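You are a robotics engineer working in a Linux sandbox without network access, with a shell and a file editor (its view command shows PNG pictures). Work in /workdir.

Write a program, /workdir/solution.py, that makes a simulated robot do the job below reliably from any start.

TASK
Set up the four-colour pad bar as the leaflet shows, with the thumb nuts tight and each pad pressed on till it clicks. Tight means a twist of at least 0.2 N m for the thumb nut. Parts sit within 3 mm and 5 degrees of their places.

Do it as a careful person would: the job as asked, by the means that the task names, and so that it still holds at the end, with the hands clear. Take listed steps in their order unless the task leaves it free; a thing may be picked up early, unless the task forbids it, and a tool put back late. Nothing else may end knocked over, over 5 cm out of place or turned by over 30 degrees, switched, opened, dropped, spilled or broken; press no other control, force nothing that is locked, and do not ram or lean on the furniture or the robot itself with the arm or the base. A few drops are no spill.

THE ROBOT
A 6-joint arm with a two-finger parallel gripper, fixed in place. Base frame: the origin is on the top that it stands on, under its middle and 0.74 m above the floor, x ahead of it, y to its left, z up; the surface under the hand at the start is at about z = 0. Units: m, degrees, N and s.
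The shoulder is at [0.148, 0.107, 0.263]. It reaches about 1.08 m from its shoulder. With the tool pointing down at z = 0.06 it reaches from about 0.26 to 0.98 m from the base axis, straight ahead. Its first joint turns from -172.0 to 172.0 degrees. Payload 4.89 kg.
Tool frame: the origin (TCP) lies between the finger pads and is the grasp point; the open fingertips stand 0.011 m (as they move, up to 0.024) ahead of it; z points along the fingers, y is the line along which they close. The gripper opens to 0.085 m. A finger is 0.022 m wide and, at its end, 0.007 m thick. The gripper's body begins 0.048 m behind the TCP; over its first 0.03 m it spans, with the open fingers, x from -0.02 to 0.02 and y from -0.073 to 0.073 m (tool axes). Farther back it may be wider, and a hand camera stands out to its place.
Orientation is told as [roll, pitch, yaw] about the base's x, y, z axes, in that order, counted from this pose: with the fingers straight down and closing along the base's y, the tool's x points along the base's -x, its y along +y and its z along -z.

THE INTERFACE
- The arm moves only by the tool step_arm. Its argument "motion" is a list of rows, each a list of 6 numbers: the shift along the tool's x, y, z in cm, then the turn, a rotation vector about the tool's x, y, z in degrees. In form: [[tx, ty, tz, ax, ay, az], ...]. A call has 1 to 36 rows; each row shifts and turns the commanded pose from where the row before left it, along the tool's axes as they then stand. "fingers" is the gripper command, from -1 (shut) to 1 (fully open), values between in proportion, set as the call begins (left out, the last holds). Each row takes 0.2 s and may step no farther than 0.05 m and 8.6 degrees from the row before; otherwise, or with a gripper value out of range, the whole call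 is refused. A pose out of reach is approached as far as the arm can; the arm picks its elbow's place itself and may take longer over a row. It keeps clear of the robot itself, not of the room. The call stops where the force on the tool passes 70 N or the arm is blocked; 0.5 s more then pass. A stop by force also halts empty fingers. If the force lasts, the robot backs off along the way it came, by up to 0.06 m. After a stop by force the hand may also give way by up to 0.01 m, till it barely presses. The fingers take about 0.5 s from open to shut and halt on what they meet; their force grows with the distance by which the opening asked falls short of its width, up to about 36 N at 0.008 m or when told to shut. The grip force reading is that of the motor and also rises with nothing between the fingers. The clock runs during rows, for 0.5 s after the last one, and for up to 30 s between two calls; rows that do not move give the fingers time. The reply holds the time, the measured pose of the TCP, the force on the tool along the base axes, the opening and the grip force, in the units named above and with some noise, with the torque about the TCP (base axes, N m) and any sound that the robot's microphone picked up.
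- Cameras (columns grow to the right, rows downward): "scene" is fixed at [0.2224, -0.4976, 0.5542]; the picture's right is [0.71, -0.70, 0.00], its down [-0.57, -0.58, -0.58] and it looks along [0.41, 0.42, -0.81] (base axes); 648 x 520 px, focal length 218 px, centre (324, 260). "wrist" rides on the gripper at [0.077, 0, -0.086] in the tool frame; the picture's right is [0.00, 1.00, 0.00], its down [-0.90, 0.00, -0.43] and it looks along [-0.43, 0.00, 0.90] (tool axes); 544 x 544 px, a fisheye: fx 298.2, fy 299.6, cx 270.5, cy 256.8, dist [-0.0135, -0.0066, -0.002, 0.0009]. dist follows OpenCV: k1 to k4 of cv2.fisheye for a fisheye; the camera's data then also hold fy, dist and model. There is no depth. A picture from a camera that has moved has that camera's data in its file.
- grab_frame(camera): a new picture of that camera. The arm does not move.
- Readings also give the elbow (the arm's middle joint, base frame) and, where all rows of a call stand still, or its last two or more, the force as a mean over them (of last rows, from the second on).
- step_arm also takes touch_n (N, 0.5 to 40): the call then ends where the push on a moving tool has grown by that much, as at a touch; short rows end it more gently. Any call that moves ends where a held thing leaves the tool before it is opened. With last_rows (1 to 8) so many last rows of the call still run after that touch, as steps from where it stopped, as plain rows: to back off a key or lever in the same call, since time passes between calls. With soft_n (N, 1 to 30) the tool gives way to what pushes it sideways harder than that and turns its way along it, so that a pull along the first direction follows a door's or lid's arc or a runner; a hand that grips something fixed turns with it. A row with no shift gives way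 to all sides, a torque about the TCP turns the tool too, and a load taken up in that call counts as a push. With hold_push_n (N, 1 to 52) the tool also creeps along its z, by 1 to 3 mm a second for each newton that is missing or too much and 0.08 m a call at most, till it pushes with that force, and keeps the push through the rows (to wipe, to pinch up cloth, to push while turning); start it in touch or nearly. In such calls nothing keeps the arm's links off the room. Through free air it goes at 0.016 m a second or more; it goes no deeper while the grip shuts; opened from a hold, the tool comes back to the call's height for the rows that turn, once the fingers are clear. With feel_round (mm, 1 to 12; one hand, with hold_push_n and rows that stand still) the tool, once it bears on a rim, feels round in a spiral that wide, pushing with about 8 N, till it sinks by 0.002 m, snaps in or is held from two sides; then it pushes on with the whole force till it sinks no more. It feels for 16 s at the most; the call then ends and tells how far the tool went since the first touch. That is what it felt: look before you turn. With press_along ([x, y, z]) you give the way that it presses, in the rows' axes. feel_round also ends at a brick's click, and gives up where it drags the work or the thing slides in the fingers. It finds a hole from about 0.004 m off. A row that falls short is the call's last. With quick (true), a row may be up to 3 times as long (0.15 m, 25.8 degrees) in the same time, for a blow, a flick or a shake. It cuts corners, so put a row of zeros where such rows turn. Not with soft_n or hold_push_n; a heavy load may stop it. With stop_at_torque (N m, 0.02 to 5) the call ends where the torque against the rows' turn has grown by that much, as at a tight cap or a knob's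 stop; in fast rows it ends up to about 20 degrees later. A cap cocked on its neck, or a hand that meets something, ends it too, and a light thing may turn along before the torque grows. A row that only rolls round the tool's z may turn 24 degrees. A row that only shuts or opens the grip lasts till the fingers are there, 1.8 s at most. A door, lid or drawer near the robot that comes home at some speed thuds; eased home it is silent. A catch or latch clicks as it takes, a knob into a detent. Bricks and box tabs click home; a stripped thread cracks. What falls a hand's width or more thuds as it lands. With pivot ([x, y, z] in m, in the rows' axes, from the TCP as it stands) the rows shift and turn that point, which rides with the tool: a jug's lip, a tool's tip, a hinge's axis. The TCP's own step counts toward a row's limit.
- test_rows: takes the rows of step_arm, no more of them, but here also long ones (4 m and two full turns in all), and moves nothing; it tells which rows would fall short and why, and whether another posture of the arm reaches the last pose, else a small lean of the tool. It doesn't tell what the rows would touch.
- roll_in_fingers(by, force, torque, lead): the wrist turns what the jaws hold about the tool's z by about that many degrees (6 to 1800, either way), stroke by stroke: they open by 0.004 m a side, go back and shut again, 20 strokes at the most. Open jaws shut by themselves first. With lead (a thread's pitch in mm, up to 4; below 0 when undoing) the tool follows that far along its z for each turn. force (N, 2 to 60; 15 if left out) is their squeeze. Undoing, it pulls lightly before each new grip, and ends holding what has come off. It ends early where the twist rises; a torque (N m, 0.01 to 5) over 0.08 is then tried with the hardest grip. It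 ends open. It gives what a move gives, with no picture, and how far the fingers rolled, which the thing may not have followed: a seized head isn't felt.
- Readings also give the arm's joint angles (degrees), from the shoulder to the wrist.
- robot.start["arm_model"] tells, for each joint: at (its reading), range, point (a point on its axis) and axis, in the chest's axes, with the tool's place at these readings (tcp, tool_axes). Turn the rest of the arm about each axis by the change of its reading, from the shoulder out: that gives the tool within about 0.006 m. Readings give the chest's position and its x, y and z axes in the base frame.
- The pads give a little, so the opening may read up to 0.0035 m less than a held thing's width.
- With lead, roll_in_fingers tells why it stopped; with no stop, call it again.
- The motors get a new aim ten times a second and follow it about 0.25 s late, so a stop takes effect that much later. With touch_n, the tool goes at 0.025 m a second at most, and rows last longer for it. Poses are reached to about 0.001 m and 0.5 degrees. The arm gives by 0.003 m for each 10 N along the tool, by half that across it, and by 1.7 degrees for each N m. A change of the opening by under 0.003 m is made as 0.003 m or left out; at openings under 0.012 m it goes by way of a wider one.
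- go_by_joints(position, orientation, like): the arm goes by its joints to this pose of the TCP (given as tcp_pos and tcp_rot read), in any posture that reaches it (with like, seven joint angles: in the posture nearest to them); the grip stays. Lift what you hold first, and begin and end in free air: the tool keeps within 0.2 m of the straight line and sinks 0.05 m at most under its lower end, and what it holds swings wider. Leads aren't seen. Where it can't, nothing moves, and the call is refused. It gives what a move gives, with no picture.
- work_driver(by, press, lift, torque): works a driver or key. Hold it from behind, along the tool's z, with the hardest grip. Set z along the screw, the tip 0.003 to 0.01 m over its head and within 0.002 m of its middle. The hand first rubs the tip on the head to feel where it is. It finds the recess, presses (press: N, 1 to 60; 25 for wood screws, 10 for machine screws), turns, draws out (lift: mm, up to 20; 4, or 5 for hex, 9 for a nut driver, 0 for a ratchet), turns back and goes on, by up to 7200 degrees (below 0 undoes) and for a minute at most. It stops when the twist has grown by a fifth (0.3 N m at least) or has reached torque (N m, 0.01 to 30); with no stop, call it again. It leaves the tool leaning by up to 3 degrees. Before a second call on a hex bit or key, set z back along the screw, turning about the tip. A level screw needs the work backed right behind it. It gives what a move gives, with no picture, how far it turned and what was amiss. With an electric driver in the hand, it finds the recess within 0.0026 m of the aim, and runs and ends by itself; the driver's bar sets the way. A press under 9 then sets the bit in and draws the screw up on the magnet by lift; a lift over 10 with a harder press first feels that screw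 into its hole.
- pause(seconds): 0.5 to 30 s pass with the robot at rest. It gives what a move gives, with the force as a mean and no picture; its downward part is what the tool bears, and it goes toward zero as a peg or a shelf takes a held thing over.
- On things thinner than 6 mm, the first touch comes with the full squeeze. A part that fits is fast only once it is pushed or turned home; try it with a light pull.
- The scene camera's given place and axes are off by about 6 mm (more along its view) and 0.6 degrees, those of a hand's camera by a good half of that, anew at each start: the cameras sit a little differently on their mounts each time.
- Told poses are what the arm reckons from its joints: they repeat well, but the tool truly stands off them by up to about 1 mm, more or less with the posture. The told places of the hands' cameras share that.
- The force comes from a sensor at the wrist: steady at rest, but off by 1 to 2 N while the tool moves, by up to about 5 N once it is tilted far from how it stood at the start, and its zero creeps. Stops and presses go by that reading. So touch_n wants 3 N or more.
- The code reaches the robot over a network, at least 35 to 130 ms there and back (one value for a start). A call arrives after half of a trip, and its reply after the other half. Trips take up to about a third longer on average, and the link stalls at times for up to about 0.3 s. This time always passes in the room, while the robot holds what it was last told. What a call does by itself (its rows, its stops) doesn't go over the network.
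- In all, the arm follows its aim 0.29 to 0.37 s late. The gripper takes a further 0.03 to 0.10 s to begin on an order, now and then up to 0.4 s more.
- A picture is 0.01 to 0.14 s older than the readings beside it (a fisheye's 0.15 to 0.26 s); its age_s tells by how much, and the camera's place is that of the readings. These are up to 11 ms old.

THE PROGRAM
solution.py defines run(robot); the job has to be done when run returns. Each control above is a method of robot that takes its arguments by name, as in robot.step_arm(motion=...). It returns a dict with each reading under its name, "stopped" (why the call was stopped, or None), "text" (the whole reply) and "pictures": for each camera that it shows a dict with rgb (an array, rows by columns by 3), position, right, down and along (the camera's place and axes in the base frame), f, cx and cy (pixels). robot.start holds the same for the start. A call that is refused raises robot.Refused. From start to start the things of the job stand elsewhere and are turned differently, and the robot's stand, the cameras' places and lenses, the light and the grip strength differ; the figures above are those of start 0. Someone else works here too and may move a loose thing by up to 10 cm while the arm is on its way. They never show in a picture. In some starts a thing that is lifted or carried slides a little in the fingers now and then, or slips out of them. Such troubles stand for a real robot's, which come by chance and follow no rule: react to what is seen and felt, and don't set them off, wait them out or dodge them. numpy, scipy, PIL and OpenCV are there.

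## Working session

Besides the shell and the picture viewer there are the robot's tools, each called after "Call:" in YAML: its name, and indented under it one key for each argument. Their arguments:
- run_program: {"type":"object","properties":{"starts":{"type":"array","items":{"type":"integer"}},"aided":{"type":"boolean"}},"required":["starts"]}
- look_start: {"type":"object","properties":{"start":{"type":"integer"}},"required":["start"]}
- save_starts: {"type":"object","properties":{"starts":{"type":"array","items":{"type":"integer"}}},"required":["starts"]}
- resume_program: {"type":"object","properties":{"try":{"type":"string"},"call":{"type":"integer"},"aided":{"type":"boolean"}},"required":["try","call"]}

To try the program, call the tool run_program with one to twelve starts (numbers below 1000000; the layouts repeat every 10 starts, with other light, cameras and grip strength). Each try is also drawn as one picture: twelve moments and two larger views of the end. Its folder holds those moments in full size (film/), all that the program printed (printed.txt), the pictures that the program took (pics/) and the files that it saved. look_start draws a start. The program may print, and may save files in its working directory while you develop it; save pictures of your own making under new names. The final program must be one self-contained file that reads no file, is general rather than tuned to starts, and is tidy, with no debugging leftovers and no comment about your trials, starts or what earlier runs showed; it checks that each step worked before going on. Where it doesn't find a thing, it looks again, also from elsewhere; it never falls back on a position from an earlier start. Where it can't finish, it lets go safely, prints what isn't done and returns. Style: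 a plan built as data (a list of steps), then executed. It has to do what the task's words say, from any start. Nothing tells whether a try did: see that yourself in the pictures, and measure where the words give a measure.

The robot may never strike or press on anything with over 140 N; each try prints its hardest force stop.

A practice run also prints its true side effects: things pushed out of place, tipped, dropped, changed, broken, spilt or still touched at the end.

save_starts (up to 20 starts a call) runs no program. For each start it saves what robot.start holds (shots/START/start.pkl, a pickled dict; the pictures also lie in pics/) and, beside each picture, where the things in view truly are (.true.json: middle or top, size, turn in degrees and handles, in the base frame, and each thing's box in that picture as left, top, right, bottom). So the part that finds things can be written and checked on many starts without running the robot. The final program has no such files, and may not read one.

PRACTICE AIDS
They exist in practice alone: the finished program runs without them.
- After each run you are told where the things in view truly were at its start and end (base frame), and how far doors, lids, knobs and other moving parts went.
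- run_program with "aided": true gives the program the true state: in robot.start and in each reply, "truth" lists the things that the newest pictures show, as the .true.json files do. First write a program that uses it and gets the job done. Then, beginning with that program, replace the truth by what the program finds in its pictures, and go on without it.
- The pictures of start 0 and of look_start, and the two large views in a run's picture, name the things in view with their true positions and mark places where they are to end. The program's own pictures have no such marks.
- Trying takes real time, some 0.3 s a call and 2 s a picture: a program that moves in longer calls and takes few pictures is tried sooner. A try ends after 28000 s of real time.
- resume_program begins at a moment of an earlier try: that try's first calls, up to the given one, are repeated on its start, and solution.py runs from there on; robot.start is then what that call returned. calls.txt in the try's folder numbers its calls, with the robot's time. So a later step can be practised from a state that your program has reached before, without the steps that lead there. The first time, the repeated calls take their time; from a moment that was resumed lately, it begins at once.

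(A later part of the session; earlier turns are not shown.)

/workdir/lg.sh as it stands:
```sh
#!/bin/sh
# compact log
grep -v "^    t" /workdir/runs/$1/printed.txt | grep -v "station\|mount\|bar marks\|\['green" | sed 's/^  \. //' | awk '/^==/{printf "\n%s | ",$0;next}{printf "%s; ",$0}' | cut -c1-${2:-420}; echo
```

Call:
run_program:
  starts: [1,3,4,5,6,7,8,9]

```text
start 1: the program ran to its end; ended at 1277 s after 339 calls; force stops 0; side effects: none; picture: runs/014_start1/film.png
truly, at the start (base frame, m): spacer block middle [0.364, -0.13, 0.004], turned 71.0 degrees; pad holder middle [0.897, -0.191, 0.009], turned 60.0 degrees; spacer block middle [0.42, -0.283, 0.01], turned -50.0 degrees; pad holder middle [1.028, -0.228, 0.009], turned 0.0 degrees; spacer block middle [0.229, -0.023, 0.006], turned -25.0 degrees; pad holder middle [0.618, -0.192, 0.009], turned 87.0 degrees; spacer block middle [0.229, -0.25, 0.008], turned -4.0 degrees; pad holder middle [0.94, -0.019, 0.009], turned 144.0 degrees; thumb nut middle [0.55, -0.296, 0.007], turned -87.0 degrees; silicone pad middle [0.736, -0.296, 0.02], turned -75.0 degrees; thumb nut middle [0.748, -0.198, 0.007], turned 59.0 degrees; silicone pad middle [0.807, -0.051, 0.022], turned -104.0 degrees; thumb nut middle [0.64, -0.349, 0.007], turned -86.0 degrees; silicone pad middle [0.617, -0.274, 0.026], turned -44.0 degrees; thumb nut middle [0.63, -0.021, 0.007], turned 16.0 degrees; silicone pad middle [0.418, 0.002, 0.024], turned -151.0 degrees
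truly, at the end (base frame, m): spacer block middle [0.477, -0.094, 0.028], turned 0.0 degrees; pad holder middle [0.559, -0.094, 0.053], turned 0.0 degrees; spacer block middle [0.559, -0.095, 0.034], turned 0.0 degrees; pad holder middle [0.723, -0.095, 0.049], turned 0.0 degrees; spacer block middle [0.642, -0.095, 0.03], turned -2.0 degrees; pad holder middle [0.642, -0.095, 0.045], turned -2.0 degrees; spacer block middle [0.723, -0.094, 0.032], turned 0.0 degrees; pad holder middle [0.477, -0.094, 0.041], turned 0.0 degrees; thumb nut middle [0.477, -0.127, 0.048], turned -165.0 degrees; silicone pad middle [0.478, -0.071, 0.07], turned -151.0 degrees; thumb nut middle [0.641, -0.127, 0.052], turned 5.0 degrees; silicone pad middle [0.56, -0.071, 0.076], turned 168.0 degrees; thumb nut middle [0.559, -0.127, 0.06], turned -157.0 degrees; silicone pad middle [0.643, -0.072, 0.072], turned -99.0 degrees; thumb nut middle [0.723, -0.127, 0.056], turned -14.0 degrees; silicone pad middle [0.723, -0.071, 0.074], turned 159.0 degrees
d 22 0.487 heard: snap
  . == red pad red 1172.9
  . look red pad [-0.65 -0.15 -0.  ] 0.84 1.0
  . gripped [0.52 0.04 0.76] moved [-0.42 -0.06] 0.845 0.043
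  . in hand [-0.08  0.1   0.  ] [-0.01 -0.71 -0.  ] 0.959 0.043
    t1194 [0.5599, -0.0716, 0.085] F [ 0.5  0.4 -2.3] T [-0.01, 0.06, 0.0] gap 0.0429 37.6 {'touch_n': 4} TOUCH
  . left 6.532 of 8.0 off [0.21 0.22] [ 0.26 -0.18 -0.18] [ 0.5  0.4 -2.3]
    t1197 [0.56, -0.0721, 0.08] F [ 0.9 -0.1  0.4] T [0.05, 0.08, 0.0] gap 0.0429 37.2 {'touch_n': 4} TOUCH
  . left 1.47 of 8.0 off [ 0.31 -0.28] [-0.04  0.32 -0.18] [ 0.9 -0.1  0.4]
    t1200 [0.5601, -0.0721, 0.0799] F [0.1 0.1 1. ] T [0.04, 0.05, 0.01] gap 0.0429 37.8 {'touch_n': 18} TOUCH
  . pushed 18 1.442 
    t1203 [0.5601, -0.0719, 0.0788] F [ 0.8 -0.2 -2.7] T [0.01, 0.05, 0.03] gap 0.0429 37.3 {'touch_n': 22} heard: snap TOUCH
  . pushed 22 0.342 heard: snap
  . == blue pad blue 1206.0
  . look blue pad [ 0.16  0.01 -0.  ] 0.924 0.996
  . gripped [0.75 0.03 0.9 ] moved [-0.51  0.21] 0.915 0.043
  . in hand [-0.12  0.03 -0.18] [-0.3  -0.54 -0.  ] 0.877 0.043
    t1226 [0.6428, -0.0727, 0.077] F [ 3.1 -1.9 -2.9] T [0.04, -0.02, -0.01] gap 0.0433 37.4 {'touch_n': 4} TOUCH
  . left 6.304 of 8.0 off [ 0.96 -0.56] [-0.13 -0.08 -0.08] [ 3.1 -1.9 -2.9]
    t1228 [0.6416, -0.0718, 0.0787] F [ 0.7 -0.2 -0.3] T [0.05, 0.1, -0.01] gap 0.0433 37.7 {'touch_n': 4} TOUCH
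  . left 8.038 of 8.0 off [-0.24  0.34] [-0.03  0.02 -0.08] [ 0.7 -0.2 -0.3]
    t1231 [0.643, -0.0725, 0.072] F [ 0.9 -0.6  0.3] T [0.08, 0.04, 0.0] gap 0.0433 37.5 {'touch_n': 4} TOUCH
  . left 1.482 of 8.0 off [ 0.26 -0.36] [-0.23 -0.08  0.42] [ 0.9 -0.6  0.3]
    t1234 [0.6433, -0.0728, 0.071] F [-0.2 -0.8 -1.9] T [0.01, 0.1, 0.0] gap 0.0433 37.5 {'touch_n': 18} heard: snap TOUCH
  . pushed 18 0.404 heard: snap
  . == yellow pad yellow 1237.6
  . look yellow pad [ 0.41 -0.1  -0.  ] 0.847 1.0
  . gripped [0.26 0.09 0.04] moved [0.23 0.93] 0.784 0.043
  . in hand [-0.14  0.04  0.02] [-0.35 -0.32 -0.  ] 1.0 0.043
    t1258 [0.7238, -0.0721, 0.0751] F [ 0.5 -0.2  0.3] T [-0.01, 0.08, 0.0] gap 0.0433 37.5 {'touch_n': 4} TOUCH
  . left 1.145 of 8.0 off [ 0.16 -0.26] [-0.13  0.01 -0.08] [ 0.5 -0.2  0.3]
    t1261 [0.7239, -0.0723, 0.0751] F [ 0.6 -0.4  1.2] T [0.02, 0.17, 0.0] gap 0.0433 37.4 {'touch_n': 18} TOUCH
  . pushed 18 1.357 
    t1264 [0.7238, -0.0724, 0.074] F [ 0.  -0.8 -0.9] T [0.09, 0.14, -0.01] gap 0.0433 37.4 {'touch_n': 22} heard: snap TOUCH
  . pushed 22 0.257 heard: snap
  . END

start 3: the program crashed; ended at 199 s after 180 calls; force stops 1, the hardest at 70 N; side effects: none; picture: runs/014_start3/film.png
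truly, at the start (base frame, m): spacer block middle [0.259, -0.196, 0.004], turned 14.0 degrees; pad holder middle [0.455, -0.703, 0.009], turned -151.0 degrees; spacer block middle [-0.04, -0.258, 0.01], turned -50.0 degrees; pad holder middle [0.632, -0.781, 0.009], turned 119.0 degrees; spacer block middle [0.136, -0.421, 0.006], turned -79.0 degrees; pad holder middle [0.593, -0.61, 0.009], turned 21.0 degrees; spacer block middle [0.132, -0.566, 0.008], turned -151.0 degrees; pad holder middle [0.367, -0.597, 0.009], turned 6.0 degrees; thumb nut middle [0.196, -0.271, 0.007], turned -72.0 degrees; silicone pad middle [0.206, -0.511, 0.02], turned -76.0 degrees; thumb nut middle [0.276, -0.666, 0.007], turned -6.0 degrees; silicone pad middle [0.384, -0.739, 0.022], turned 150.0 degrees; thumb nut middle [0.307, -0.709, 0.007], turned -4.0 degrees; silicone pad middle [0.387, -0.339, 0.026], turned -167.0 degrees; thumb nut middle [0.006, -0.388, 0.007], turned 117.0 degrees; silicone pad middle [0.409, -0.824, 0.024], turned 26.0 degrees
truly, at the end (base frame, m): spacer block middle [0.271, -0.333, 0.028], turned -45.0 degrees; pad holder middle [0.455, -0.703, 0.009], turned -151.0 degrees; spacer block middle [-0.04, -0.258, 0.01], turned -50.0 degrees; pad holder middle [0.632, -0.781, 0.009], turned 119.0 degrees; spacer block middle [0.136, -0.421, 0.006], turned -79.0 degrees; pad holder middle [0.593, -0.61, 0.009], turned 21.0 degrees; spacer block middle [0.132, -0.566, 0.008], turned -151.0 degrees; pad holder middle [0.367, -0.597, 0.009], turned 6.0 degrees; thumb nut middle [0.196, -0.271, 0.007], turned -72.0 degrees; silicone pad middle [0.206, -0.511, 0.02], turned -76.0 degrees; thumb nut middle [0.276, -0.666, 0.007], turned -6.0 degrees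; silicone pad middle [0.384, -0.739, 0.022], turned 150.0 degrees; thumb nut middle [0.307, -0.709, 0.007], turned -4.0 degrees; silicone pad middle [0.387, -0.339, 0.026], turned -167.0 degrees; thumb nut middle [0.006, -0.388, 0.007], turned 117.0 degrees; silicone pad middle [0.409, -0.824, 0.024], turned 26.0 degrees
14.09 -80.06]
SETBACK a move fell short by 0.141 m (None)
    t199 [0.0905, -0.303, 0.1198] F [-2.2 -0.1 -0.1] T [0.04, -0.28, -0.14] gap 0.012 0.2 {} out of reach, approached as far as the arm can: row 1 (row 1: the arm would meet the robot's body; short by 0.01 m and 0.0 degrees)
  . agree [-4.38  0.99  8.93] [-0.  0. -0.]
Traceback (most recent call last):
  File "solution.py", line 1408, in run
    fitter.mount(step)
    ~~~~~~~~~~~~^^^^^^
  File "solution.py", line 1285, in mount
    handler.obtain(step.shape, lambda part, grip: not step.shape.is_plate or in_reach(seat @ inv(part.pose) @ grip.tool))
    ~~~~~~~~~~~~~~^^^^^^^^^^^^^^^^^^^^^^^^^^^^^^^^^^^^^^^^^^^^^^^^^^^^^^^^^^^^^^^^^^^^^^^^^^^^^^^^^^^^^^^^^^^^^^^^^^^^^^^
  File "solution.py", line 1256, in obtain
    if not any(map(self.bring_in, parts)) and not any(map(self.relocate, neighbours[:3])):
           ~~~^^^^^^^^^^^^^^^^^^^^^^^^^^^
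  File "solution.py", line 1243, in bring_in
    return self.relocate(part) or part.shape.is_plate and self.drag(part)
                                                          ~~~~~~~~~^^^^^^
  File "solution.py", line 1230, in drag
    arm.go(raised(self.approach(part, press), 0.015))
                  ~~~~~~~~~~~~~^^^^^^^^^^^^^
  File "solution.py", line 1096, in approach
    bench.travel(hover, opening=grip.opening)
    ~~~~~~~~~~~~^^^^^^^^^^^^^^^^^^^^^^^^^^^^^
  File "solution.py", line 861, in travel
    self.arm.go(*stops, **({} if opening is None else {"fingers": finger_command(opening)}))
    ~~~~~~~~~~~^^^^^^^^^^^^^^^^^^^^^^^^^^^^^^^^^^^^^^^^^^^^^^^^^^^^^^^^^^^^^^^^^^^^^^^^^^^^^
  File "solution.py", line 760, in go
    raise Setback(f"a move fell short by {miss:.3f} m ({stop})")
<run_path>.Setback: a move fell short by 0.141 m (None)

During handling of the above exception, another exception occurred:

Traceback (most recent call last):
  File "solution.py", line 1412, in run
    fitter.recover()
    ~~~~~~~~~~~~~~^^
  File "solution.py", line 1354, in recover
    arm.go(raised(arm.pose, max(0.12 - arm.pose[2, 3], 0.01)))
    ~~~~~~^^^^^^^^^^^^^^^^^^^^^^^^^^^^^^^^^^^^^^^^^^^^^^^^^^^^
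  File "solution.py", line 760, in go
    raise Setback(f"a move fell short by {miss:.3f} m ({stop})")
<run_path>.Setback: a move fell short by 0.010 m (None)

start 4: the program ran to its end; ended at 1342 s after 381 calls; force stops 0; side effects: none; picture: runs/014_start4/film.png
truly, at the start (base frame, m): spacer block middle [0.555, 0.02, 0.004], turned -33.0 degrees; pad holder middle [0.673, -0.341, 0.009], turned 100.0 degrees; spacer block middle [0.22, -0.303, 0.01], turned 44.0 degrees; pad holder middle [0.844, -0.334, 0.009], turned 74.0 degrees; spacer block middle [0.384, -0.107, 0.006], turned 3.0 degrees; pad holder middle [1.061, -0.198, 0.009], turned -32.0 degrees; spacer block middle [0.474, -0.253, 0.008], turned -159.0 degrees; pad holder middle [0.833, -0.024, 0.009], turned 112.0 degrees; thumb nut middle [0.387, -0.212, 0.007], turned 156.0 degrees; silicone pad middle [0.835, -0.225, 0.02], turned -153.0 degrees; thumb nut middle [0.453, 0.049, 0.007], turned -34.0 degrees; silicone pad middle [0.945, -0.288, 0.022], turned -157.0 degrees; thumb nut middle [0.564, -0.268, 0.007], turned -79.0 degrees; silicone pad middle [0.269, -0.129, 0.026], turned 1.0 degrees; thumb nut middle [0.431, -0.001, 0.007], turned -81.0 degrees; silicone pad middle [0.627, -0.211, 0.024], turned -93.0 degrees
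truly, at the end (base frame, m): spacer block middle [0.477, -0.094, 0.028], turned 0.0 degrees; pad holder middle [0.477, -0.094, 0.041], turned 0.0 degrees; spacer block middle [0.559, -0.095, 0.034], turned 0.0 degrees; pad holder middle [0.641, -0.095, 0.045], turned 0.0 degrees; spacer block middle [0.641, -0.095, 0.03], turned 0.0 degrees; pad holder middle [0.724, -0.094, 0.049], turned 0.0 degrees; spacer block middle [0.724, -0.094, 0.032], turned 0.0 degrees; pad holder middle [0.559, -0.094, 0.053], turned 0.0 degrees; thumb nut middle [0.641, -0.127, 0.052], turned 93.0 degrees; silicone pad middle [0.477, -0.071, 0.07], turned -163.0 degrees; thumb nut middle [0.559, -0.127, 0.06], turned -140.0 degrees; silicone pad middle [0.559, -0.071, 0.076], turned 128.0 degrees; thumb nut middle [0.477, -0.127, 0.048], turned -137.0 degrees; silicone pad middle [0.641, -0.071, 0.073], turned -69.0 degrees; thumb nut middle [0.723, -0.127, 0.056], turned -93.0 degrees; silicone pad middle [0.724, -0.071, 0.074], turned -145.0 degrees
 pad [ 0.15  0.03 -0.  ] 0.929 1.0
  . gripped [ 0.48  0.12 -0.93] moved [-0.11  0.22] 0.775 0.043
    t1219 [0.7983, -0.2337, 0.0243] F [ 0.6  0.1 -0.7] T [0.0, 0.05, -0.01] gap 0.0431 35.3 {'touch_n': 4} TOUCH
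  . look red pad [-0.18 -0.41 -0.  ] 0.818 1.0
  . gripped [ 0.31  0.1  -0.03] moved [0.22 0.07] 0.821 0.044
  . in hand [-0.13  0.02 -0.03] [ 0.   -0.57 -0.  ] 0.925 0.044
    t1241 [0.5594, -0.0717, 0.0791] F [-0.1 -0.1  0.1] T [0.03, 0.0, 0.03] gap 0.0437 35.7 {'touch_n': 4} TOUCH
  . left 1.225 of 8.0 off [ 0.48 -0.36] [ 0.13  0.3  -0.2 ] [-0.1 -0.1  0.1]
    t1244 [0.5597, -0.0716, 0.0791] F [0.  0.2 0.9] T [0.02, 0.03, 0.02] gap 0.0437 35.6 {'touch_n': 18} TOUCH
  . pushed 18 1.432 
    t1246 [0.5594, -0.0714, 0.0777] F [-1.   0.  -1.7] T [0.08, 0.04, 0.02] gap 0.0437 35.5 {'touch_n': 22} heard: snap TOUCH
  . pushed 22 0.032 heard: snap
  . == blue pad blue 1249.9
  . RELOCATE blue pad [ 0.27 -0.13  0.03] False tilt 160.0 1.678
  . look blue pad [-0.09 -0.07 -0.  ] 0.78 0.997
  . gripped [0.33 0.13 0.37] moved [ 0.54 -0.29] 0.604 0.044
    t1271 [0.3825, -0.2571, 0.0264] F [-1.7 -0.6  0.9] T [0.08, -0.18, -0.04] gap 0.044 35.6 {'touch_n': 4} TOUCH
  . look blue pad [ 0.11  0.09 -0.  ] 0.877 0.987
  . gripped [0.13 0.21 0.41] moved [0.53 0.12] 0.719 0.043
  . in hand [-0.04  0.03 -0.11] [-0.12 -0.25  0.  ] 0.915 0.043
    t1294 [0.6414, -0.0714, 0.0713] F [ 0.2 -0.7  0.6] T [0.05, 0.05, 0.0] gap 0.0431 36.1 {'touch_n': 4} TOUCH
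  . left 1.254 of 8.0 off [ 0.5  -0.31] [-0.14 -0.02  0.  ] [ 0.2 -0.7  0.6]
    t1297 [0.6414, -0.0715, 0.0713] F [-0.2 -0.4  1. ] T [0.05, 0.03, 0.01] gap 0.0431 36.0 {'touch_n': 18} TOUCH
  . pushed 18 1.193 
    t1300 [0.6415, -0.0715, 0.0713] F [0.  0.1 0.6] T [0.01, 0.08, 0.01] gap 0.0431 34.9 {'touch_n': 22} TOUCH
  . pushed 22 1.193 
  . == yellow pad yellow 1303.0
  . look yellow pad [ 0.07 -0.2  -0.  ] 0.875 1.0
  . gripped [0.44 0.11 0.7 ] moved [-0.25  0.3 ] 0.809 0.044
  . in hand [-0.04  0.   -0.05] [-0.18 -0.36 -0.  ] 0.991 0.044
    t1323 [0.7235, -0.0712, 0.0758] F [ 0.5 -0.5  0.6] T [0.09, 0.07, 0.0] gap 0.0437 34.9 {'touch_n': 4} TOUCH
  . left 1.461 of 8.0 off [0.47 0.24] [ 0.27 -0.   -0.1 ] [ 0.5 -0.5  0.6]
    t1326 [0.7238, -0.0711, 0.0757] F [-0.1 -0.5  1.4] T [0.12, 0.04, 0.0] gap 0.0437 35.2 {'touch_n': 18} TOUCH
  . pushed 18 1.3 
    t1330 [0.7237, -0.071, 0.0745] F [-1.4 -0.2 -0.3] T [0.1, -0.04, -0.01] gap 0.0437 35.4 {'touch_n': 22} heard: snap TOUCH
  . pushed 22 0.1 heard: snap
  . END

start 5: the program crashed; ended at 9 s after 3 calls; force stops 0; side effects: none; picture: runs/014_start5/film.png
truly, at the start (base frame, m): spacer block middle [0.089, 0.347, 0.004], turned 114.0 degrees; pad holder middle [0.222, 0.652, 0.009], turned -95.0 degrees; spacer block middle [0.329, 0.453, 0.01], turned -146.0 degrees; pad holder middle [0.164, 0.945, 0.009], turned 143.0 degrees; spacer block middle [0.072, 0.251, 0.006], turned 58.0 degrees; pad holder middle [0.041, 0.841, 0.009], turned -127.0 degrees; spacer block middle [0.239, 0.28, 0.008], turned -9.0 degrees; pad holder middle [0.286, 0.875, 0.009], turned 106.0 degrees; thumb nut middle [0.009, 0.478, 0.007], turned 120.0 degrees; silicone pad middle [0.201, 0.556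, 0.02], turned -81.0 degrees; thumb nut middle [0.016, 0.644, 0.007], turned 144.0 degrees; silicone pad middle [0.182, 0.763, 0.022], turned -98.0 degrees; thumb nut middle [0.243, 0.719, 0.007], turned 133.0 degrees; silicone pad middle [0.201, 0.422, 0.026], turned 14.0 degrees; thumb nut middle [0.296, 0.557, 0.007], turned -44.0 degrees; silicone pad middle [0.336, 0.726, 0.024], turned 173.0 degrees
truly, at the end (base frame, m): spacer block middle [0.089, 0.347, 0.004], turned 114.0 degrees; pad holder middle [0.222, 0.652, 0.009], turned -95.0 degrees; spacer block middle [0.329, 0.453, 0.01], turned -146.0 degrees; pad holder middle [0.164, 0.945, 0.009], turned 143.0 degrees; spacer block middle [0.072, 0.251, 0.006], turned 58.0 degrees; pad holder middle [0.041, 0.841, 0.009], turned -127.0 degrees; spacer block middle [0.239, 0.28, 0.008], turned -9.0 degrees; pad holder middle [0.286, 0.875, 0.009], turned 106.0 degrees; thumb nut middle [0.009, 0.478, 0.007], turned 120.0 degrees; silicone pad middle [0.201, 0.556, 0.02], turned -81.0 degrees; thumb nut middle [0.016, 0.644, 0.007], turned 144.0 degrees; silicone pad middle [0.182, 0.763, 0.022], turned -98.0 degrees; thumb nut middle [0.243, 0.719, 0.007], turned 133.0 degrees; silicone pad middle [0.201, 0.422, 0.026], turned 14.0 degrees; thumb nut middle [0.296, 0.557, 0.007], turned -44.0 degrees; silicone pad middle [0.336, 0.726, 0.024], turned 173.0 degrees
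  . bar marks 0.507
    t9 [0.1482, 0.3773, 0.3301] F [-0.2 -0.4  0. ] T [0.03, -0.03, -0.03] gap 0.0853 0.1 {'fingers': 1.0} out of reach, approached as far as the arm can: row 11 (row 11: the arm would meet the robot's body; short by 0.005 m and 2.0 degrees)
  . agree [ 9.53 48.62 -0.1 ] [  0.11   0.08 -17.96]
Traceback (most recent call last):
  File "solution.py", line 1401, in run
    bench.survey()
    ~~~~~~~~~~~~^^
  File "solution.py", line 904, in survey
    views = self.overview()
  File "solution.py", line 874, in overview
    return self.look_along_bar(lambda side: [(x, -0.06) for x in (-0.27, 0, 0.27)], SURVEY_HEIGHT)
           ~~~~~~~~~~~~~~~~~~~^^^^^^^^^^^^^^^^^^^^^^^^^^^^^^^^^^^^^^^^^^^^^^^^^^^^^^^^^^^^^^^^^^^^
  File "solution.py", line 870, in look_along_bar
    return [self.look_down(apply(self.bar.pose, [x, y, height]), back + side)
            ~~~~~~~~~~~~~~^^^^^^^^^^^^^^^^^^^^^^^^^^^^^^^^^^^^^^^^^^^^^^^^^^^
  File "solution.py", line 864, in look_down
    self.travel(within_reach(pointing_down(position, facing)), opening=FULL_OPENING)
    ~~~~~~~~~~~^^^^^^^^^^^^^^^^^^^^^^^^^^^^^^^^^^^^^^^^^^^^^^^^^^^^^^^^^^^^^^^^^^^^^
  File "solution.py", line 861, in travel
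    self.arm.go(*stops, **({} if opening is None else {"fingers": finger_command(opening)}))
    ~~~~~~~~~~~^^^^^^^^^^^^^^^^^^^^^^^^^^^^^^^^^^^^^^^^^^^^^^^^^^^^^^^^^^^^^^^^^^^^^^^^^^^^^
  File "solution.py", line 760, in go
    raise Setback(f"a move fell short by {miss:.3f} m ({stop})")
<run_path>.Setback: a move fell short by 0.050 m (None)

start 6: the program crashed; ended at 439 s after 237 calls; force stops 0; side effects: pb holder3 is still touched; picture: runs/014_start6/film.png
truly, at the start (base frame, m): spacer block middle [0.267, -0.266, 0.004], turned -156.0 degrees; pad holder middle [0.642, -0.302, 0.009], turned -1.0 degrees; spacer block middle [0.449, -0.232, 0.01], turned -121.0 degrees; pad holder middle [0.991, -0.212, 0.009], turned -93.0 degrees; spacer block middle [0.355, 0.091, 0.006], turned 19.0 degrees; pad holder middle [0.844, -0.229, 0.009], turned -89.0 degrees; spacer block middle [0.309, -0.138, 0.008], turned -25.0 degrees; pad holder middle [0.935, -0.001, 0.009], turned -77.0 degrees; thumb nut middle [0.546, -0.176, 0.007], turned -125.0 degrees; silicone pad middle [0.563, -0.262, 0.02], turned 18.0 degrees; thumb nut middle [0.483, -0.326, 0.007], turned -27.0 degrees; silicone pad middle [0.735, -0.326, 0.022], turned 79.0 degrees; thumb nut middle [0.364, -0.25, 0.007], turned 173.0 degrees; silicone pad middle [0.398, -0.326, 0.026], turned -4.0 degrees; thumb nut middle [0.661, -0.208, 0.007], turned 174.0 degrees; silicone pad middle [0.746, -0.194, 0.024], turned -82.0 degrees
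truly, at the end (base frame, m): spacer block middle [0.477, -0.095, 0.028], turned 0.0 degrees; pad holder middle [0.559, -0.095, 0.053], turned 0.0 degrees; spacer block middle [0.56, -0.095, 0.034], turned 0.0 degrees; pad holder middle [0.991, -0.212, 0.009], turned -93.0 degrees; spacer block middle [0.641, -0.095, 0.03], turned 0.0 degrees; pad holder middle [0.477, -0.095, 0.041], turned 0.0 degrees; spacer block middle [0.723, -0.094, 0.032], turned 0.0 degrees; pad holder middle [0.401, 0.246, 0.075], turned 110.0 degrees; thumb nut middle [0.546, -0.176, 0.007], turned -125.0 degrees; silicone pad middle [0.563, -0.262, 0.02], turned 18.0 degrees; thumb nut middle [0.483, -0.326, 0.007], turned -27.0 degrees; silicone pad middle [0.735, -0.326, 0.022], turned 79.0 degrees; thumb nut middle [0.364, -0.25, 0.007], turned 173.0 degrees; silicone pad middle [0.398, -0.326, 0.026], turned -4.0 degrees; thumb nut middle [0.661, -0.208, 0.007], turned 174.0 degrees; silicone pad middle [0.746, -0.194, 0.024], turned -82.0 degrees
.5 -0.3 -0.2]
    t397 [0.639, -0.0944, 0.0813] F [ 1.3 -0.2 -0.6] T [0.02, 0.18, 0.02] gap 0.042 22.3 {'touch_n': 8} TOUCH
  . left 21.38 of 25.0 off [ 0.63 -0.24] [0.13 0.06 0.1 ] [ 1.3 -0.2 -0.6]
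    t400 [0.641, -0.0918, 0.0799] F [0.8 0.5 1.3] T [0.01, 0.13, 0.03] gap 0.042 22.8 {'touch_n': 8} TOUCH
  . left 19.719 of 25.0 off [-0.07  0.8 ] [-0.37 -0.04 -0.4 ] [0.8 0.5 1.3]
    t402 [0.6393, -0.0958, 0.0797] F [ 0.5  0.5 -0.1] T [-0.06, 0.07, 0.02] gap 0.042 23.3 {'touch_n': 8} TOUCH
  . left 19.699 of 25.0 off [ 0.03 -0.08] [0.33 0.46 0.2 ] [ 0.5  0.5 -0.1]
    t405 [0.6392, -0.0929, 0.0776] F [ 0.4  0.1 -0.2] T [-0.02, 0.07, 0.02] gap 0.042 22.1 {'touch_n': 8} TOUCH
  . left 17.426 of 25.0 off [-0.07 -0.3 ] [-0.07 -0.14  0.2 ] [ 0.4  0.1 -0.2]
    t408 [0.6413, -0.0954, 0.0779] F [ 0.6 -0.5  1.1] T [0.11, 0.01, 0.03] gap 0.042 23.1 {'touch_n': 8} TOUCH
  . left 17.935 of 25.0 off [0.23 0.32] [ 0.03 -0.14 -0.4 ] [ 0.6 -0.5  1.1]
SETBACK the holder does not go on
    t419 [0.5593, 0.025, 0.0346] F [ 0.4 -0.5 -0.8] T [0.08, 0.07, 0.0] gap 0.042 22.7 {'touch_n': 4} TOUCH
    t427 [0.4789, 0.0253, 0.033] F [ 1.1 -0.7 -0.6] T [0.14, 0.17, 0.02] gap 0.042 23.2 {'touch_n': 4} TOUCH
    t437 [0.3994, 0.2456, 0.0326] F [ 0.8  0.5 -0.1] T [-0.06, 0.12, 0.02] gap 0.042 22.1 {'touch_n': 4} TOUCH
Traceback (most recent call last):
  File "solution.py", line 1408, in run
    fitter.mount(step)
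    ~~~~~~~~~~~~^^^^^^
  File "solution.py", line 1291, in mount
    step.finish(self, step, seat)
    ~~~~~~~~~~~^^^^^^^^^^^^^^^^^^
  File "solution.py", line 1318, in lay_plate
    self.lower(step, seat, 0.0015)
    ~~~~~~~~~~^^^^^^^^^^^^^^^^^^^^
  File "solution.py", line 1315, in lower
    raise Setback(f"the {step.shape.name} does not go on")
<run_path>.Setback: the holder does not go on

During handling of the above exception, another exception occurred:

Traceback (most recent call last):
  File "solution.py", line 1412, in run
    fitter.recover()
    ~~~~~~~~~~~~~~^^
  File "solution.py", line 1348, in recover
    handler.set_down(load.pose)
    ~~~~~~~~~~~~~~~~^^^^^^^^^^^
  File "solution.py", line 1192, in set_down
    raise Setback(f"there is no room to put the {self.load.shape.name} down")
<run_path>.Setback: there is no room to put the holder down

start 7: the program crashed; ended at 1116 s after 282 calls; force stops 0; side effects: pb pad0 is still touched; picture: runs/014_start7/film.png
truly, at the start (base frame, m): spacer block middle [0.358, 0.051, 0.004], turned 40.0 degrees; pad holder middle [0.893, -0.282, 0.009], turned -6.0 degrees; spacer block middle [0.391, -0.282, 0.01], turned -140.0 degrees; pad holder middle [1.004, -0.273, 0.009], turned -154.0 degrees; spacer block middle [0.267, -0.038, 0.006], turned -176.0 degrees; pad holder middle [0.793, -0.234, 0.009], turned -79.0 degrees; spacer block middle [0.251, -0.306, 0.008], turned 99.0 degrees; pad holder middle [0.937, -0.037, 0.009], turned 58.0 degrees; thumb nut middle [0.661, -0.195, 0.007], turned -1.0 degrees; silicone pad middle [0.57, 0.002, 0.02], turned 34.0 degrees; thumb nut middle [0.401, -0.074, 0.007], turned 66.0 degrees; silicone pad middle [0.516, -0.276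, 0.022], turned 22.0 degrees; thumb nut middle [0.353, -0.177, 0.007], turned 137.0 degrees; silicone pad middle [0.47, -0.187, 0.026], turned 29.0 degrees; thumb nut middle [0.676, -0.243, 0.007], turned -27.0 degrees; silicone pad middle [0.809, -0.013, 0.024], turned -69.0 degrees
truly, at the end (base frame, m): spacer block middle [0.478, -0.094, 0.028], turned 0.0 degrees; pad holder middle [0.559, -0.094, 0.053], turned 0.0 degrees; spacer block middle [0.559, -0.095, 0.034], turned 0.0 degrees; pad holder middle [0.723, -0.094, 0.049], turned 0.0 degrees; spacer block middle [0.642, -0.094, 0.03], turned -2.0 degrees; pad holder middle [0.478, -0.094, 0.041], turned -1.0 degrees; spacer block middle [0.724, -0.094, 0.032], turned 0.0 degrees; pad holder middle [0.642, -0.094, 0.045], turned -2.0 degrees; thumb nut middle [0.477, -0.127, 0.048], turned -75.0 degrees; silicone pad middle [0.438, 0.122, 0.344], turned 82.0 degrees; thumb nut middle [0.723, -0.127, 0.056], turned -56.0 degrees; silicone pad middle [0.516, -0.276, 0.022], turned 22.0 degrees; thumb nut middle [0.641, -0.127, 0.052], turned 86.0 degrees; silicone pad middle [0.47, -0.187, 0.026], turned 29.0 degrees; thumb nut middle [0.559, -0.127, 0.06], turned -95.0 degrees; silicone pad middle [0.809, -0.013, 0.024], turned -69.0 degrees
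BACK a move fell short by 0.212 m (stopped in row 36: the arm was blocked (hand on something outside); the commanded pose is now the measured one)
    t1116 [0.4478, 0.1392, 0.3438] F [-0.82 -0.99 -2.68] T [-0.08, 0.02, 0.09] gap 0.0387 23.2 {} hardest press of base, trunk or arm so far: 69 N
Traceback (most recent call last):
  File "solution.py", line 1408, in run
    fitter.mount(step)
    ~~~~~~~~~~~~^^^^^^
  File "solution.py", line 1285, in mount
    handler.obtain(step.shape, lambda part, grip: not step.shape.is_plate or in_reach(seat @ inv(part.pose) @ grip.tool))
    ~~~~~~~~~~~~~~^^^^^^^^^^^^^^^^^^^^^^^^^^^^^^^^^^^^^^^^^^^^^^^^^^^^^^^^^^^^^^^^^^^^^^^^^^^^^^^^^^^^^^^^^^^^^^^^^^^^^^^
  File "solution.py", line 1256, in obtain
    if not any(map(self.bring_in, parts)) and not any(map(self.relocate, neighbours[:3])):
           ~~~^^^^^^^^^^^^^^^^^^^^^^^^^^^
  File "solution.py", line 1242, in bring_in
    return self.relocate(part, righting=True) or self.relocate(part)
           ~~~~~~~~~~~~~^^^^^^^^^^^^^^^^^^^^^
  File "solution.py", line 1203, in relocate
    self.set_down(self.load.pose @ level)
    ~~~~~~~~~~~~~^^^^^^^^^^^^^^^^^^^^^^^^
  File "solution.py", line 1185, in set_down
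    bench.travel(raised(tool, 0.065), self.load)
    ~~~~~~~~~~~~^^^^^^^^^^^^^^^^^^^^^^^^^^^^^^^^
  File "solution.py", line 861, in travel
    self.arm.go(*stops, **({} if opening is None else {"fingers": finger_command(opening)}))
    ~~~~~~~~~~~^^^^^^^^^^^^^^^^^^^^^^^^^^^^^^^^^^^^^^^^^^^^^^^^^^^^^^^^^^^^^^^^^^^^^^^^^^^^^
  File "solution.py", line 760, in go
    raise Setback(f"a move fell short by {miss:.3f} m ({stop})")
<run_path>.Setback: a move fell short by 0.212 m (stopped in row 36: the arm was blocked (hand on something outside); the commanded pose is now the measured one)

During handling of the above exception, another exception occurred:

Traceback (most recent call last):
  File "solution.py", line 1412, in run
    fitter.recover()
    ~~~~~~~~~~~~~~^^
  File "solution.py", line 1348, in recover
    handler.set_down(load.pose)
    ~~~~~~~~~~~~~~~~^^^^^^^^^^^
  File "solution.py", line 1192, in set_down
    raise Setback(f"there is no room to put the {self.load.shape.name} down")
<run_path>.Setback: there is no room to put the green pad down

start 8: the program ran to its end; ended at 191 s after 99 calls; force stops 0; side effects: none; picture: runs/014_start8/film.png
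truly, at the start (base frame, m): spacer block middle [0.608, -0.651, 0.004], turned -47.0 degrees; pad holder middle [0.253, -0.133, 0.009], turned 124.0 degrees; spacer block middle [0.642, -0.429, 0.01], turned 59.0 degrees; pad holder middle [0.489, -0.288, 0.009], turned -133.0 degrees; spacer block middle [0.476, -0.502, 0.006], turned -146.0 degrees; pad holder middle [0.132, -0.433, 0.009], turned -149.0 degrees; spacer block middle [0.666, -0.743, 0.008], turned -38.0 degrees; pad holder middle [0.39, -0.202, 0.009], turned -28.0 degrees; thumb nut middle [0.252, -0.517, 0.007], turned -136.0 degrees; silicone pad middle [0.327, -0.314, 0.02], turned 142.0 degrees; thumb nut middle [0.465, -0.35, 0.007], turned -84.0 degrees; silicone pad middle [0.292, -0.617, 0.022], turned 154.0 degrees; thumb nut middle [0.169, -0.313, 0.007], turned -50.0 degrees; silicone pad middle [0.526, -0.427, 0.026], turned -170.0 degrees; thumb nut middle [0.35, -0.701, 0.007], turned -61.0 degrees; silicone pad middle [0.424, -0.392, 0.024], turned -132.0 degrees
truly, at the end (base frame, m): spacer block middle [0.437, -0.586, 0.028], turned 135.0 degrees; pad holder middle [0.253, -0.133, 0.009], turned 124.0 degrees; spacer block middle [0.379, -0.527, 0.034], turned 135.0 degrees; pad holder middle [0.489, -0.288, 0.009], turned -133.0 degrees; spacer block middle [0.476, -0.502, 0.006], turned -146.0 degrees; pad holder middle [0.132, -0.433, 0.009], turned -149.0 degrees; spacer block middle [0.666, -0.743, 0.008], turned -38.0 degrees; pad holder middle [0.39, -0.202, 0.009], turned -28.0 degrees; thumb nut middle [0.252, -0.517, 0.007], turned -136.0 degrees; silicone pad middle [0.327, -0.314, 0.02], turned 142.0 degrees; thumb nut middle [0.465, -0.35, 0.007], turned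 -84.0 degrees; silicone pad middle [0.292, -0.617, 0.022], turned 154.0 degrees; thumb nut middle [0.169, -0.313, 0.007], turned -50.0 degrees; silicone pad middle [0.526, -0.427, 0.026], turned -170.0 degrees; thumb nut middle [0.35, -0.701, 0.007], turned -61.0 degrees; silicone pad middle [0.424, -0.392, 0.024], turned -132.0 degrees
2  0.33] [0.87 0.97 0.95 0.89 0.96 0.99 0.9  0.97 0.96]
  . green station [-0.    0.15] 0.922
  . red station [ 0.07 -0.07] 0.896
  . blue station [-0.13  0.1 ] 0.909
  . yellow station [-0.02  0.04] 0.865
  . ['green spacer', 'red spacer', 'blue spacer', 'yellow spacer', 'green pad', 'red pad', 'blue pad', 'yellow pad', 'nut', 'nut', 'nut', 'nut', 'holder', 'holder', 'holder', 'holder']
  . == green spacer green 81.0
  . look green spacer [ 0.06 -0.24 -0.  ] 0.916 0.999
  . gripped [ 1.4   0.12 -0.27] moved [ 0.01 -0.61] 0.899 0.042
  . in hand [-0.09 -0.02  0.19] [-0.    0.21 -0.  ] 0.996 0.042
    t108 [0.4363, -0.5859, 0.048] F [0.  0.7 0.7] T [-0.12, -0.03, 0.01] gap 0.0422 26.7 {'touch_n': 4} TOUCH
  . left 0.339 of 33.0 off [0.12 0.04] [-0.13  0.12 -0.02] [0.  0.7 0.7]
  . == red spacer red 111.8
  . look red spacer [-0.47 -0.3  -0.  ] 0.996 0.998
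  . gripped [-0.17  0.13  0.14] moved [0.19 0.27] 0.973 0.042
  . in hand [ 0.15 -0.01 -0.21] [ 0.   -0.06  0.  ] 0.958 0.042
    t134 [0.3791, -0.5264, 0.0484] F [ 0.1 -0.2  0.7] T [0.01, -0.1, -0.01] gap 0.0422 26.7 {'touch_n': 4} TOUCH
  . left 0.367 of 45.0 off [-0.25  0.29] [ 0.06 -0.12  0.37] [ 0.1 -0.2  0.7]
  . == blue spacer blue 136.9
  . look blue spacer [ 0.04 -0.16 -0.  ] 0.992 0.991
    t145 [0.4772, -0.5013, 0.0364] F [-0.2  0.9  1. ] T [-0.07, -0.02, 0.02] gap 0.0585 0.1 {'touch_n': 5} TOUCH
SETBACK the fingers met something on the way to the blue spacer
  . == blue spacer blue 148.8
  . look blue spacer [-0.35  0.14 -0.  ] 0.992 0.994
    t154 [0.4767, -0.5009, 0.0364] F [-0.6  0.8  1.6] T [-0.08, -0.08, -0.02] gap 0.0585 0.1 {'touch_n': 5} TOUCH
SETBACK the fingers met something on the way to the blue spacer
  . == blue spacer blue 157.9
  . look blue spacer [ 0.21 -0.09 -0.  ] 0.996 0.988
    t164 [0.4771, -0.5018, 0.0363] F [-0.4  0.3  0.8] T [-0.03, -0.05, 0.02] gap 0.0585 0.4 {'touch_n': 5} TOUCH
SETBACK the fingers met something on the way to the blue spacer
  . == blue spacer blue 166.9
  . look blue spacer [ 0.04  0.02 -0.  ] 0.992 0.995
    t172 [0.477, -0.501, 0.0364] F [-0.6  0.5  1.3] T [-0.07, -0.08, 0.01] gap 0.0585 0.5 {'touch_n': 5} TOUCH
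SETBACK the fingers met something on the way to the blue spacer
  . == blue spacer blue 176.0
  . look blue spacer [-0.06  0.15 -0.  ] 0.992 0.994
    t182 [0.4771, -0.5015, 0.0367] F [-0.5  1.1  1.3] T [-0.14, -0.05, 0.01] gap 0.0589 0.5 {'touch_n': 5} TOUCH
SETBACK the fingers met something on the way to the blue spacer
NOT DONE
  . END

start 9: the program crashed; ended at 451 s after 254 calls; force stops 0; side effects: pb holder2 is still touched; picture: runs/014_start9/film.png
truly, at the start (base frame, m): spacer block middle [0.323, -0.117, 0.004], turned -14.0 degrees; pad holder middle [0.801, -0.672, 0.009], turned 28.0 degrees; spacer block middle [0.225, -0.365, 0.01], turned -58.0 degrees; pad holder middle [0.658, -0.689, 0.009], turned 124.0 degrees; spacer block middle [0.408, -0.038, 0.006], turned 92.0 degrees; pad holder middle [0.761, -0.516, 0.009], turned -170.0 degrees; spacer block middle [0.182, -0.262, 0.008], turned 139.0 degrees; pad holder middle [0.613, -0.578, 0.009], turned 115.0 degrees; thumb nut middle [0.524, -0.608, 0.007], turned 141.0 degrees; silicone pad middle [0.556, -0.677, 0.02], turned -59.0 degrees; thumb nut middle [0.362, -0.327, 0.007], turned -59.0 degrees; silicone pad middle [0.642, -0.372, 0.022], turned 107.0 degrees; thumb nut middle [0.41, -0.576, 0.007], turned -156.0 degrees; silicone pad middle [0.353, -0.423, 0.026], turned 150.0 degrees; thumb nut middle [0.328, -0.554, 0.007], turned -139.0 degrees; silicone pad middle [0.468, -0.523, 0.024], turned -102.0 degrees
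truly, at the end (base frame, m): spacer block middle [0.413, -0.263, 0.028], turned -45.0 degrees; pad holder middle [0.801, -0.672, 0.009], turned 28.0 degrees; spacer block middle [0.47, -0.321, 0.034], turned -45.0 degrees; pad holder middle [0.658, -0.689, 0.009], turned 124.0 degrees; spacer block middle [0.529, -0.379, 0.03], turned -45.0 degrees; pad holder middle [0.477, -0.127, 0.067], turned -130.0 degrees; spacer block middle [0.586, -0.437, 0.032], turned -45.0 degrees; pad holder middle [0.613, -0.578, 0.009], turned 115.0 degrees; thumb nut middle [0.524, -0.608, 0.007], turned 141.0 degrees; silicone pad middle [0.556, -0.677, 0.02], turned -59.0 degrees; thumb nut middle [0.362, -0.327, 0.007], turned -59.0 degrees; silicone pad middle [0.642, -0.372, 0.022], turned 107.0 degrees; thumb nut middle [0.41, -0.576, 0.007], turned -156.0 degrees; silicone pad middle [0.353, -0.423, 0.026], turned 150.0 degrees; thumb nut middle [0.328, -0.554, 0.007], turned -139.0 degrees; silicone pad middle [0.468, -0.523, 0.024], turned -102.0 degrees
UCH
  . left 37.374 of 25.0 off [0.4  0.23] [-0.02  0.13 -0.38] [ 0.2  0.4 -0.7]
    t415 [0.4085, -0.266, 0.0765] F [ 0.6 -1.6 -4.4] T [0.03, -0.01, 0.05] gap 0.0419 24.7 {'touch_n': 4} TOUCH
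  . left 27.79 of 25.0 off [-0.   -0.43] [ 0.25 -0.37 -0.08] [ 0.6 -1.6 -4.4]
  . agree [-2.52  0.42 -0.35] [ 0.07 -0.47  0.02]
  . agree [-2.47 -0.07 -0.46] [-0.41 -0.37  0.11]
    t419 [0.4086, -0.2671, 0.081] F [ 1.   1.  -1.6] T [0.05, -0.02, 0.0] gap 0.0419 24.8 {'touch_n': 4} TOUCH
  . left 31.39 of 25.0 off [1.9  1.59] [-0.31 -0.47  0.11] [ 1.   1.  -1.6]
    t421 [0.4077, -0.266, 0.0842] F [ 0.8 -0.9 -1.8] T [-0.05, 0.03, 0.03] gap 0.0419 24.4 {'touch_n': 4} TOUCH
  . left 35.429 of 25.0 off [ 1.   -0.43] [-0.03  0.23  0.02] [ 0.8 -0.9 -1.8]
    t424 [0.4076, -0.2686, 0.0854] F [ 0.3 -0.2  0.1] T [0.02, 0.07, 0.02] gap 0.0419 24.7 {'touch_n': 4} TOUCH
  . left 36.942 of 25.0 off [-0.9   0.09] [ 0.17 -0.27  0.02] [ 0.3 -0.2  0.1]
SETBACK the holder does not go on
    t434 [0.4942, -0.1648, 0.0295] F [ 0.3 -0.4 -0.7] T [0.02, 0.08, -0.02] gap 0.0419 24.9 {'touch_n': 4} TOUCH
    t442 [0.4543, -0.1246, 0.0281] F [-0.2 -0.1 -0.4] T [0.02, 0.02, 0.02] gap 0.0419 24.8 {'touch_n': 4} TOUCH
    t450 [0.4739, -0.1254, 0.0261] F [ 0.1 -0.1 -0.4] T [0.04, 0.06, 0.01] gap 0.0419 24.9 {'touch_n': 4} TOUCH
Traceback (most recent call last):
  File "solution.py", line 1408, in run
    fitter.mount(step)
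    ~~~~~~~~~~~~^^^^^^
  File "solution.py", line 1291, in mount
    step.finish(self, step, seat)
    ~~~~~~~~~~~^^^^^^^^^^^^^^^^^^
  File "solution.py", line 1318, in lay_plate
    self.lower(step, seat, 0.0015)
    ~~~~~~~~~~^^^^^^^^^^^^^^^^^^^^
  File "solution.py", line 1315, in lower
    raise Setback(f"the {step.shape.name} does not go on")
<run_path>.Setback: the holder does not go on

During handling of the above exception, another exception occurred:

Traceback (most recent call last):
  File "solution.py", line 1412, in run
    fitter.recover()
    ~~~~~~~~~~~~~~^^
  File "solution.py", line 1348, in recover
    handler.set_down(load.pose)
    ~~~~~~~~~~~~~~~~^^^^^^^^^^^
  File "solution.py", line 1192, in set_down
    raise Setback(f"there is no room to put the {self.load.shape.name} down")
<run_path>.Setback: there is no room to put the holder down
```

```bash
cd /workdir && ./lg.sh 014_start6 900 | tail -4; echo; ./lg.sh 014_start9 700 | tail -2; echo;  grep -v "touch_n\|fingers rolled" runs/014_start7/printed.txt | grep -A7 "== green pad" | cut -c1-330; echo; grep -A12 "== red spacer" runs/014_start3/printed.txt | cut -c1-420 | head -24; ls runs/014_start6/*jpg runs/014_start9/*.jpg | tail -32 | xargs -n1 basename | tr '\n' ' '; ls runs/014_start6/*jpg | tail -3
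```

```text
== holder red 252.7 | look holder [ 0.86 -0.42 -0.  ] 1.0 0.987; gripped [ 0.03  0.03 -0.43] moved [-0.47  0.28] 0.938 0.042; in hand [-0.07  0.02  0.07] [0.   0.12 0.  ] 0.995 0.042; left 0.384 of 25.0 off [ 0.39 -0.53] [ 0.05 -0.07 -0.18] [ 0.6 -0.1  0.6]; 
== holder blue 275.1 | look holder [ 2.07  0.79 -0.  ] 0.808 0.96; gripped [-0.19 -0.04  0.36] moved [-0.    0.24] 0.774 0.042; in hand [-0.03  0.06  0.17] [-0.    0.16 -0.  ] 0.794 0.042; left 25.714 of 25.0 off [0.07 0.61] [-0.13  0.24  0.18] [-0.2 -0.3  0.5]; left 25.867 of 25.0 off [-0.43  0.11] [ 0.27 -0.16 -0.22] [ 0.8 -0.4 -0.2]; left 25.584 of 25.0 off [0.47 0.61] [ 0.27 -0.06 -0.22] [ 0.5 -0.1  0.9]; left 25.257 of 25.0 off [-0.03 -0.29] [-0.13  0.24  0.18] [ 0.2 -0.2  1.1]; left 25.214 of 25.0 off [ 0.12 -0.57] [-0.13  0.14  0.18] [-0.1  0.4  0.5]; left 24.9 of 25.0 off [ 0.42 -0.01] [-0.13  0.14  0.18] [0.4 0.2 0.4]; left 24.795 of 25.0 off [0.22 0.23] [-0.03 -0.26 -0.32] [0.8 0.5 1.1]; left 24.16 of 25.0 off [-0.38 -0.21] [-0.03 -0.26  0.18] [ 0.5  0.3 -0.3]; left 23.249 of 25.0 off [-0.73  0.41] [0.27 0.34 0.18] [ 0.6  0.3 -0.6]; left 23.145 of 25.0 off [0.07 0.31] [-0.13  0
== holder blue 355.3 | look holder [-0.34  0.22 -0.  ] 0.796 0.991; gripped [ 0.1   0.11 -0.09] moved [-0.13 -0.31] 0.668 0.042; in hand [-0.07  0.02  0.18] [0.  0.1 0. ] 0.809 0.042; left 25.591 of 25.0 off [-0.07  0.96] [-0.27  0.06  0.1 ] [1.2 0.8 0.2]; left 25.557 of 25.0 off [-0.27 -0.14] [-0.27  0.06  0.1 ] [0.3 0.1 0.5]; left 25.278 of 25.0 off [0.23 0.66] [0.23 0.26 0.1 ] [ 1.1 -0.8  0.4]; left 25.286 of 25.0 off [-0.17  0.16] [ 0.33 -0.25 -0.5 ] [0.8 0.4 1. ]; left 24.721 of 25.0 off [ 0.18 -0.32] [-0.27  0.16  0.1 ] [0.2 0.9 0.5]; left 24.633 of 25.0 off [-0.12  0.04] [ 0.13 -0.14  0.  ] [1.  0.5 1.1]; left 24.337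 of 25.0 off [-0.02 -0.42] [ 0.13 -0.14  0.  ] [0.6 0.8 0.5]; left 23.505 of 25.0 off [-0.32  0.04] [-0.07  0.26  0.1 ] [ 0.5 -0.1 -0.1]; left 22.961 of 25.0 off [ 0.03 -0.04] [ 0.13 -0.24  0.1 ] [ 1.5 -0.3 -0.2]; left 21.38 of 25.0 off [ 0.63 -0.24] [0.13 0.06 0.1 ] [


== holder green 371.0 | look holder [-2.19  2.45 -0.  ] 0.964 0.986; gripped [-0.08  0.22  0.03] moved [0.47 0.38] 0.969 0.042; in hand [-3.03  0.01 -6.49] [ -0.03 -11.81  -0.01] 0.462 0.042; SLID; left 31.838 of 25.0 off [0.4  1.03] [ 0.25 -0.07 -0.08] [ 1.9  2.1 -0.7]; left 35.645 of 25.0 off [-0.    0.43] [0.27 0.13 0.02] [ 1.2  1.  -1.5]; left 38.18 of 25.0 off [-0.5  -0.57] [-0.21 -0.07  0.11] [-0.2  0.  -1.4]; left 38.459 of 25.0 off [-0.2  -0.07] [-0.21 -0.07  0.11] [ 0.5  0.3 -0.7]; left 32.652 of 25.0 off [0.15 0.25] [0.27 0.13 0.02] [-0.3  0.2 -0.7]; left 35.549 of 25.0 off [0.95 0.51] [-0.21 -0.47  0.11] [ 2.8  2.2 -1.1]; left 37.648 of 25.0 off [-0.85 -0.95] [-0.03  0.23  0.02] [


  . == green pad green 1092.5
  . RELOCATE green pad [0.57 0.   0.02] True tilt 158.0 1.639
  . look green pad [-0.33  0.22  0.  ] 0.863 1.0
  . gripped [-0.69 -2.35  0.9 ] moved [-2.62  1.73] 0.589 0.039
    t1115 [0.448, 0.1388, 0.2939] F [-0.5 -0.5 -3. ] T [-0.14, 0.02, 0.11] gap 0.0387 22.9 {} the wrist leant on something, up to 70 N hardest press of base, trunk or arm so far: 69 N stopped in row 36: the arm was blocked (hand on something outside); the commanded pose is now the measured one
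  . agree [ 31.17 -20.28  54.23] [-8.8  -7.43 52.86]
SETBACK a move fell short by 0.212 m (stopped in row 36: the arm was blocked (hand on something outside); the commanded pose is now the measured one)
    t1116 [0.4478, 0.1392, 0.3438] F [-0.82 -0.99 -2.68] T [-0.08, 0.02, 0.09] gap 0.0387 23.2 {} hardest press of base, trunk or arm so far: 69 N

  . == red spacer red 169.5
  . DRAG red spacer [-0.04 -0.26  0.01] [-0.03 -0.03  0.  ] tilt 135.0
    t182 [0.1129, -0.3019, 0.1169] F [-1.3 -0.1 -0.2] T [0.04, -0.17, -0.08] gap 0.0 30.9 {'fingers': -1.0} out of reach, approached as far as the arm can: row 21 (row 21: the arm would meet the robot's body; short by 0.004 m and 3.0 degrees)
  . agree [176.07 -17.09  13.36] [ -14.    -22.35 -103.95]
SETBACK a move fell short by 0.177 m (None)
  . == red spacer red 186.8
  . DRAG red spacer [-0.04 -0.26  0.01] [-0.03 -0.03  0.  ] tilt 135.0
    t196 [0.0904, -0.3031, 0.1198] F [-2.   0.2 -0.3] T [0.0, -0.25, -0.13] gap 0.0 30.4 {'fingers': -1.0} out of reach, approached as far as the arm can: row 5 (row 5: the arm would meet the robot's body; short by 0.009 m and 5.0 degrees)
  . agree [138.46 -27.76  -4.4 ] [-13.67 -14.09 -80.06]
SETBACK a move fell short by 0.141 m (None)
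    t199 [0.0905, -0.303, 0.1198] F [-2.2 -0.1 -0.1] T [0.04, -0.28, -0.14] gap 0.012 0.2 {} out of reach, approached as far as the arm can: row 1 (row 1: the arm would meet the robot's body; short by 0.01 m and 0.0 degrees)
  . agree [-4.38  0.99  8.93] [-0.  0. -0.]
Traceback (most recent call last):
  File "solution.py", line 1408, in run
    fitter.mount(step)
    ~~~~~~~~~~~~^^^^^^
  File "solution.py", line 1285, in mount
    handler.obtain(step.shape, lambda part, grip: not step.shape.is_plate or in_reach(seat @ inv(part.pose) @ grip.tool))
k068_grip.jpg k070_hand.jpg k074_set.jpg k078_grip.jpg k080_hand.jpg k084_set.jpg k088_grip.jpg k090_hand.jpg k094_set.jpg k099_grip.jpg k102_hand.jpg k139_grip.jpg k141_hand.jpg k024_grip.jpg k026_hand.jpg k030_set.jpg k034_grip.jpg k036_hand.jpg k040_set.jpg k044_grip.jpg k054_grip.jpg k056_hand.jpg k060_set.jpg k064_grip.jpg k066_hand.jpg k070_set.jpg k074_grip.jpg k076_hand.jpg k116_grip.jpg k118_hand.jpg k155_grip.jpg k157_hand.jpg runs/014_start6/k102_hand.jpg
runs/014_start6/k139_grip.jpg
runs/014_start6/k141_hand.jpg
```

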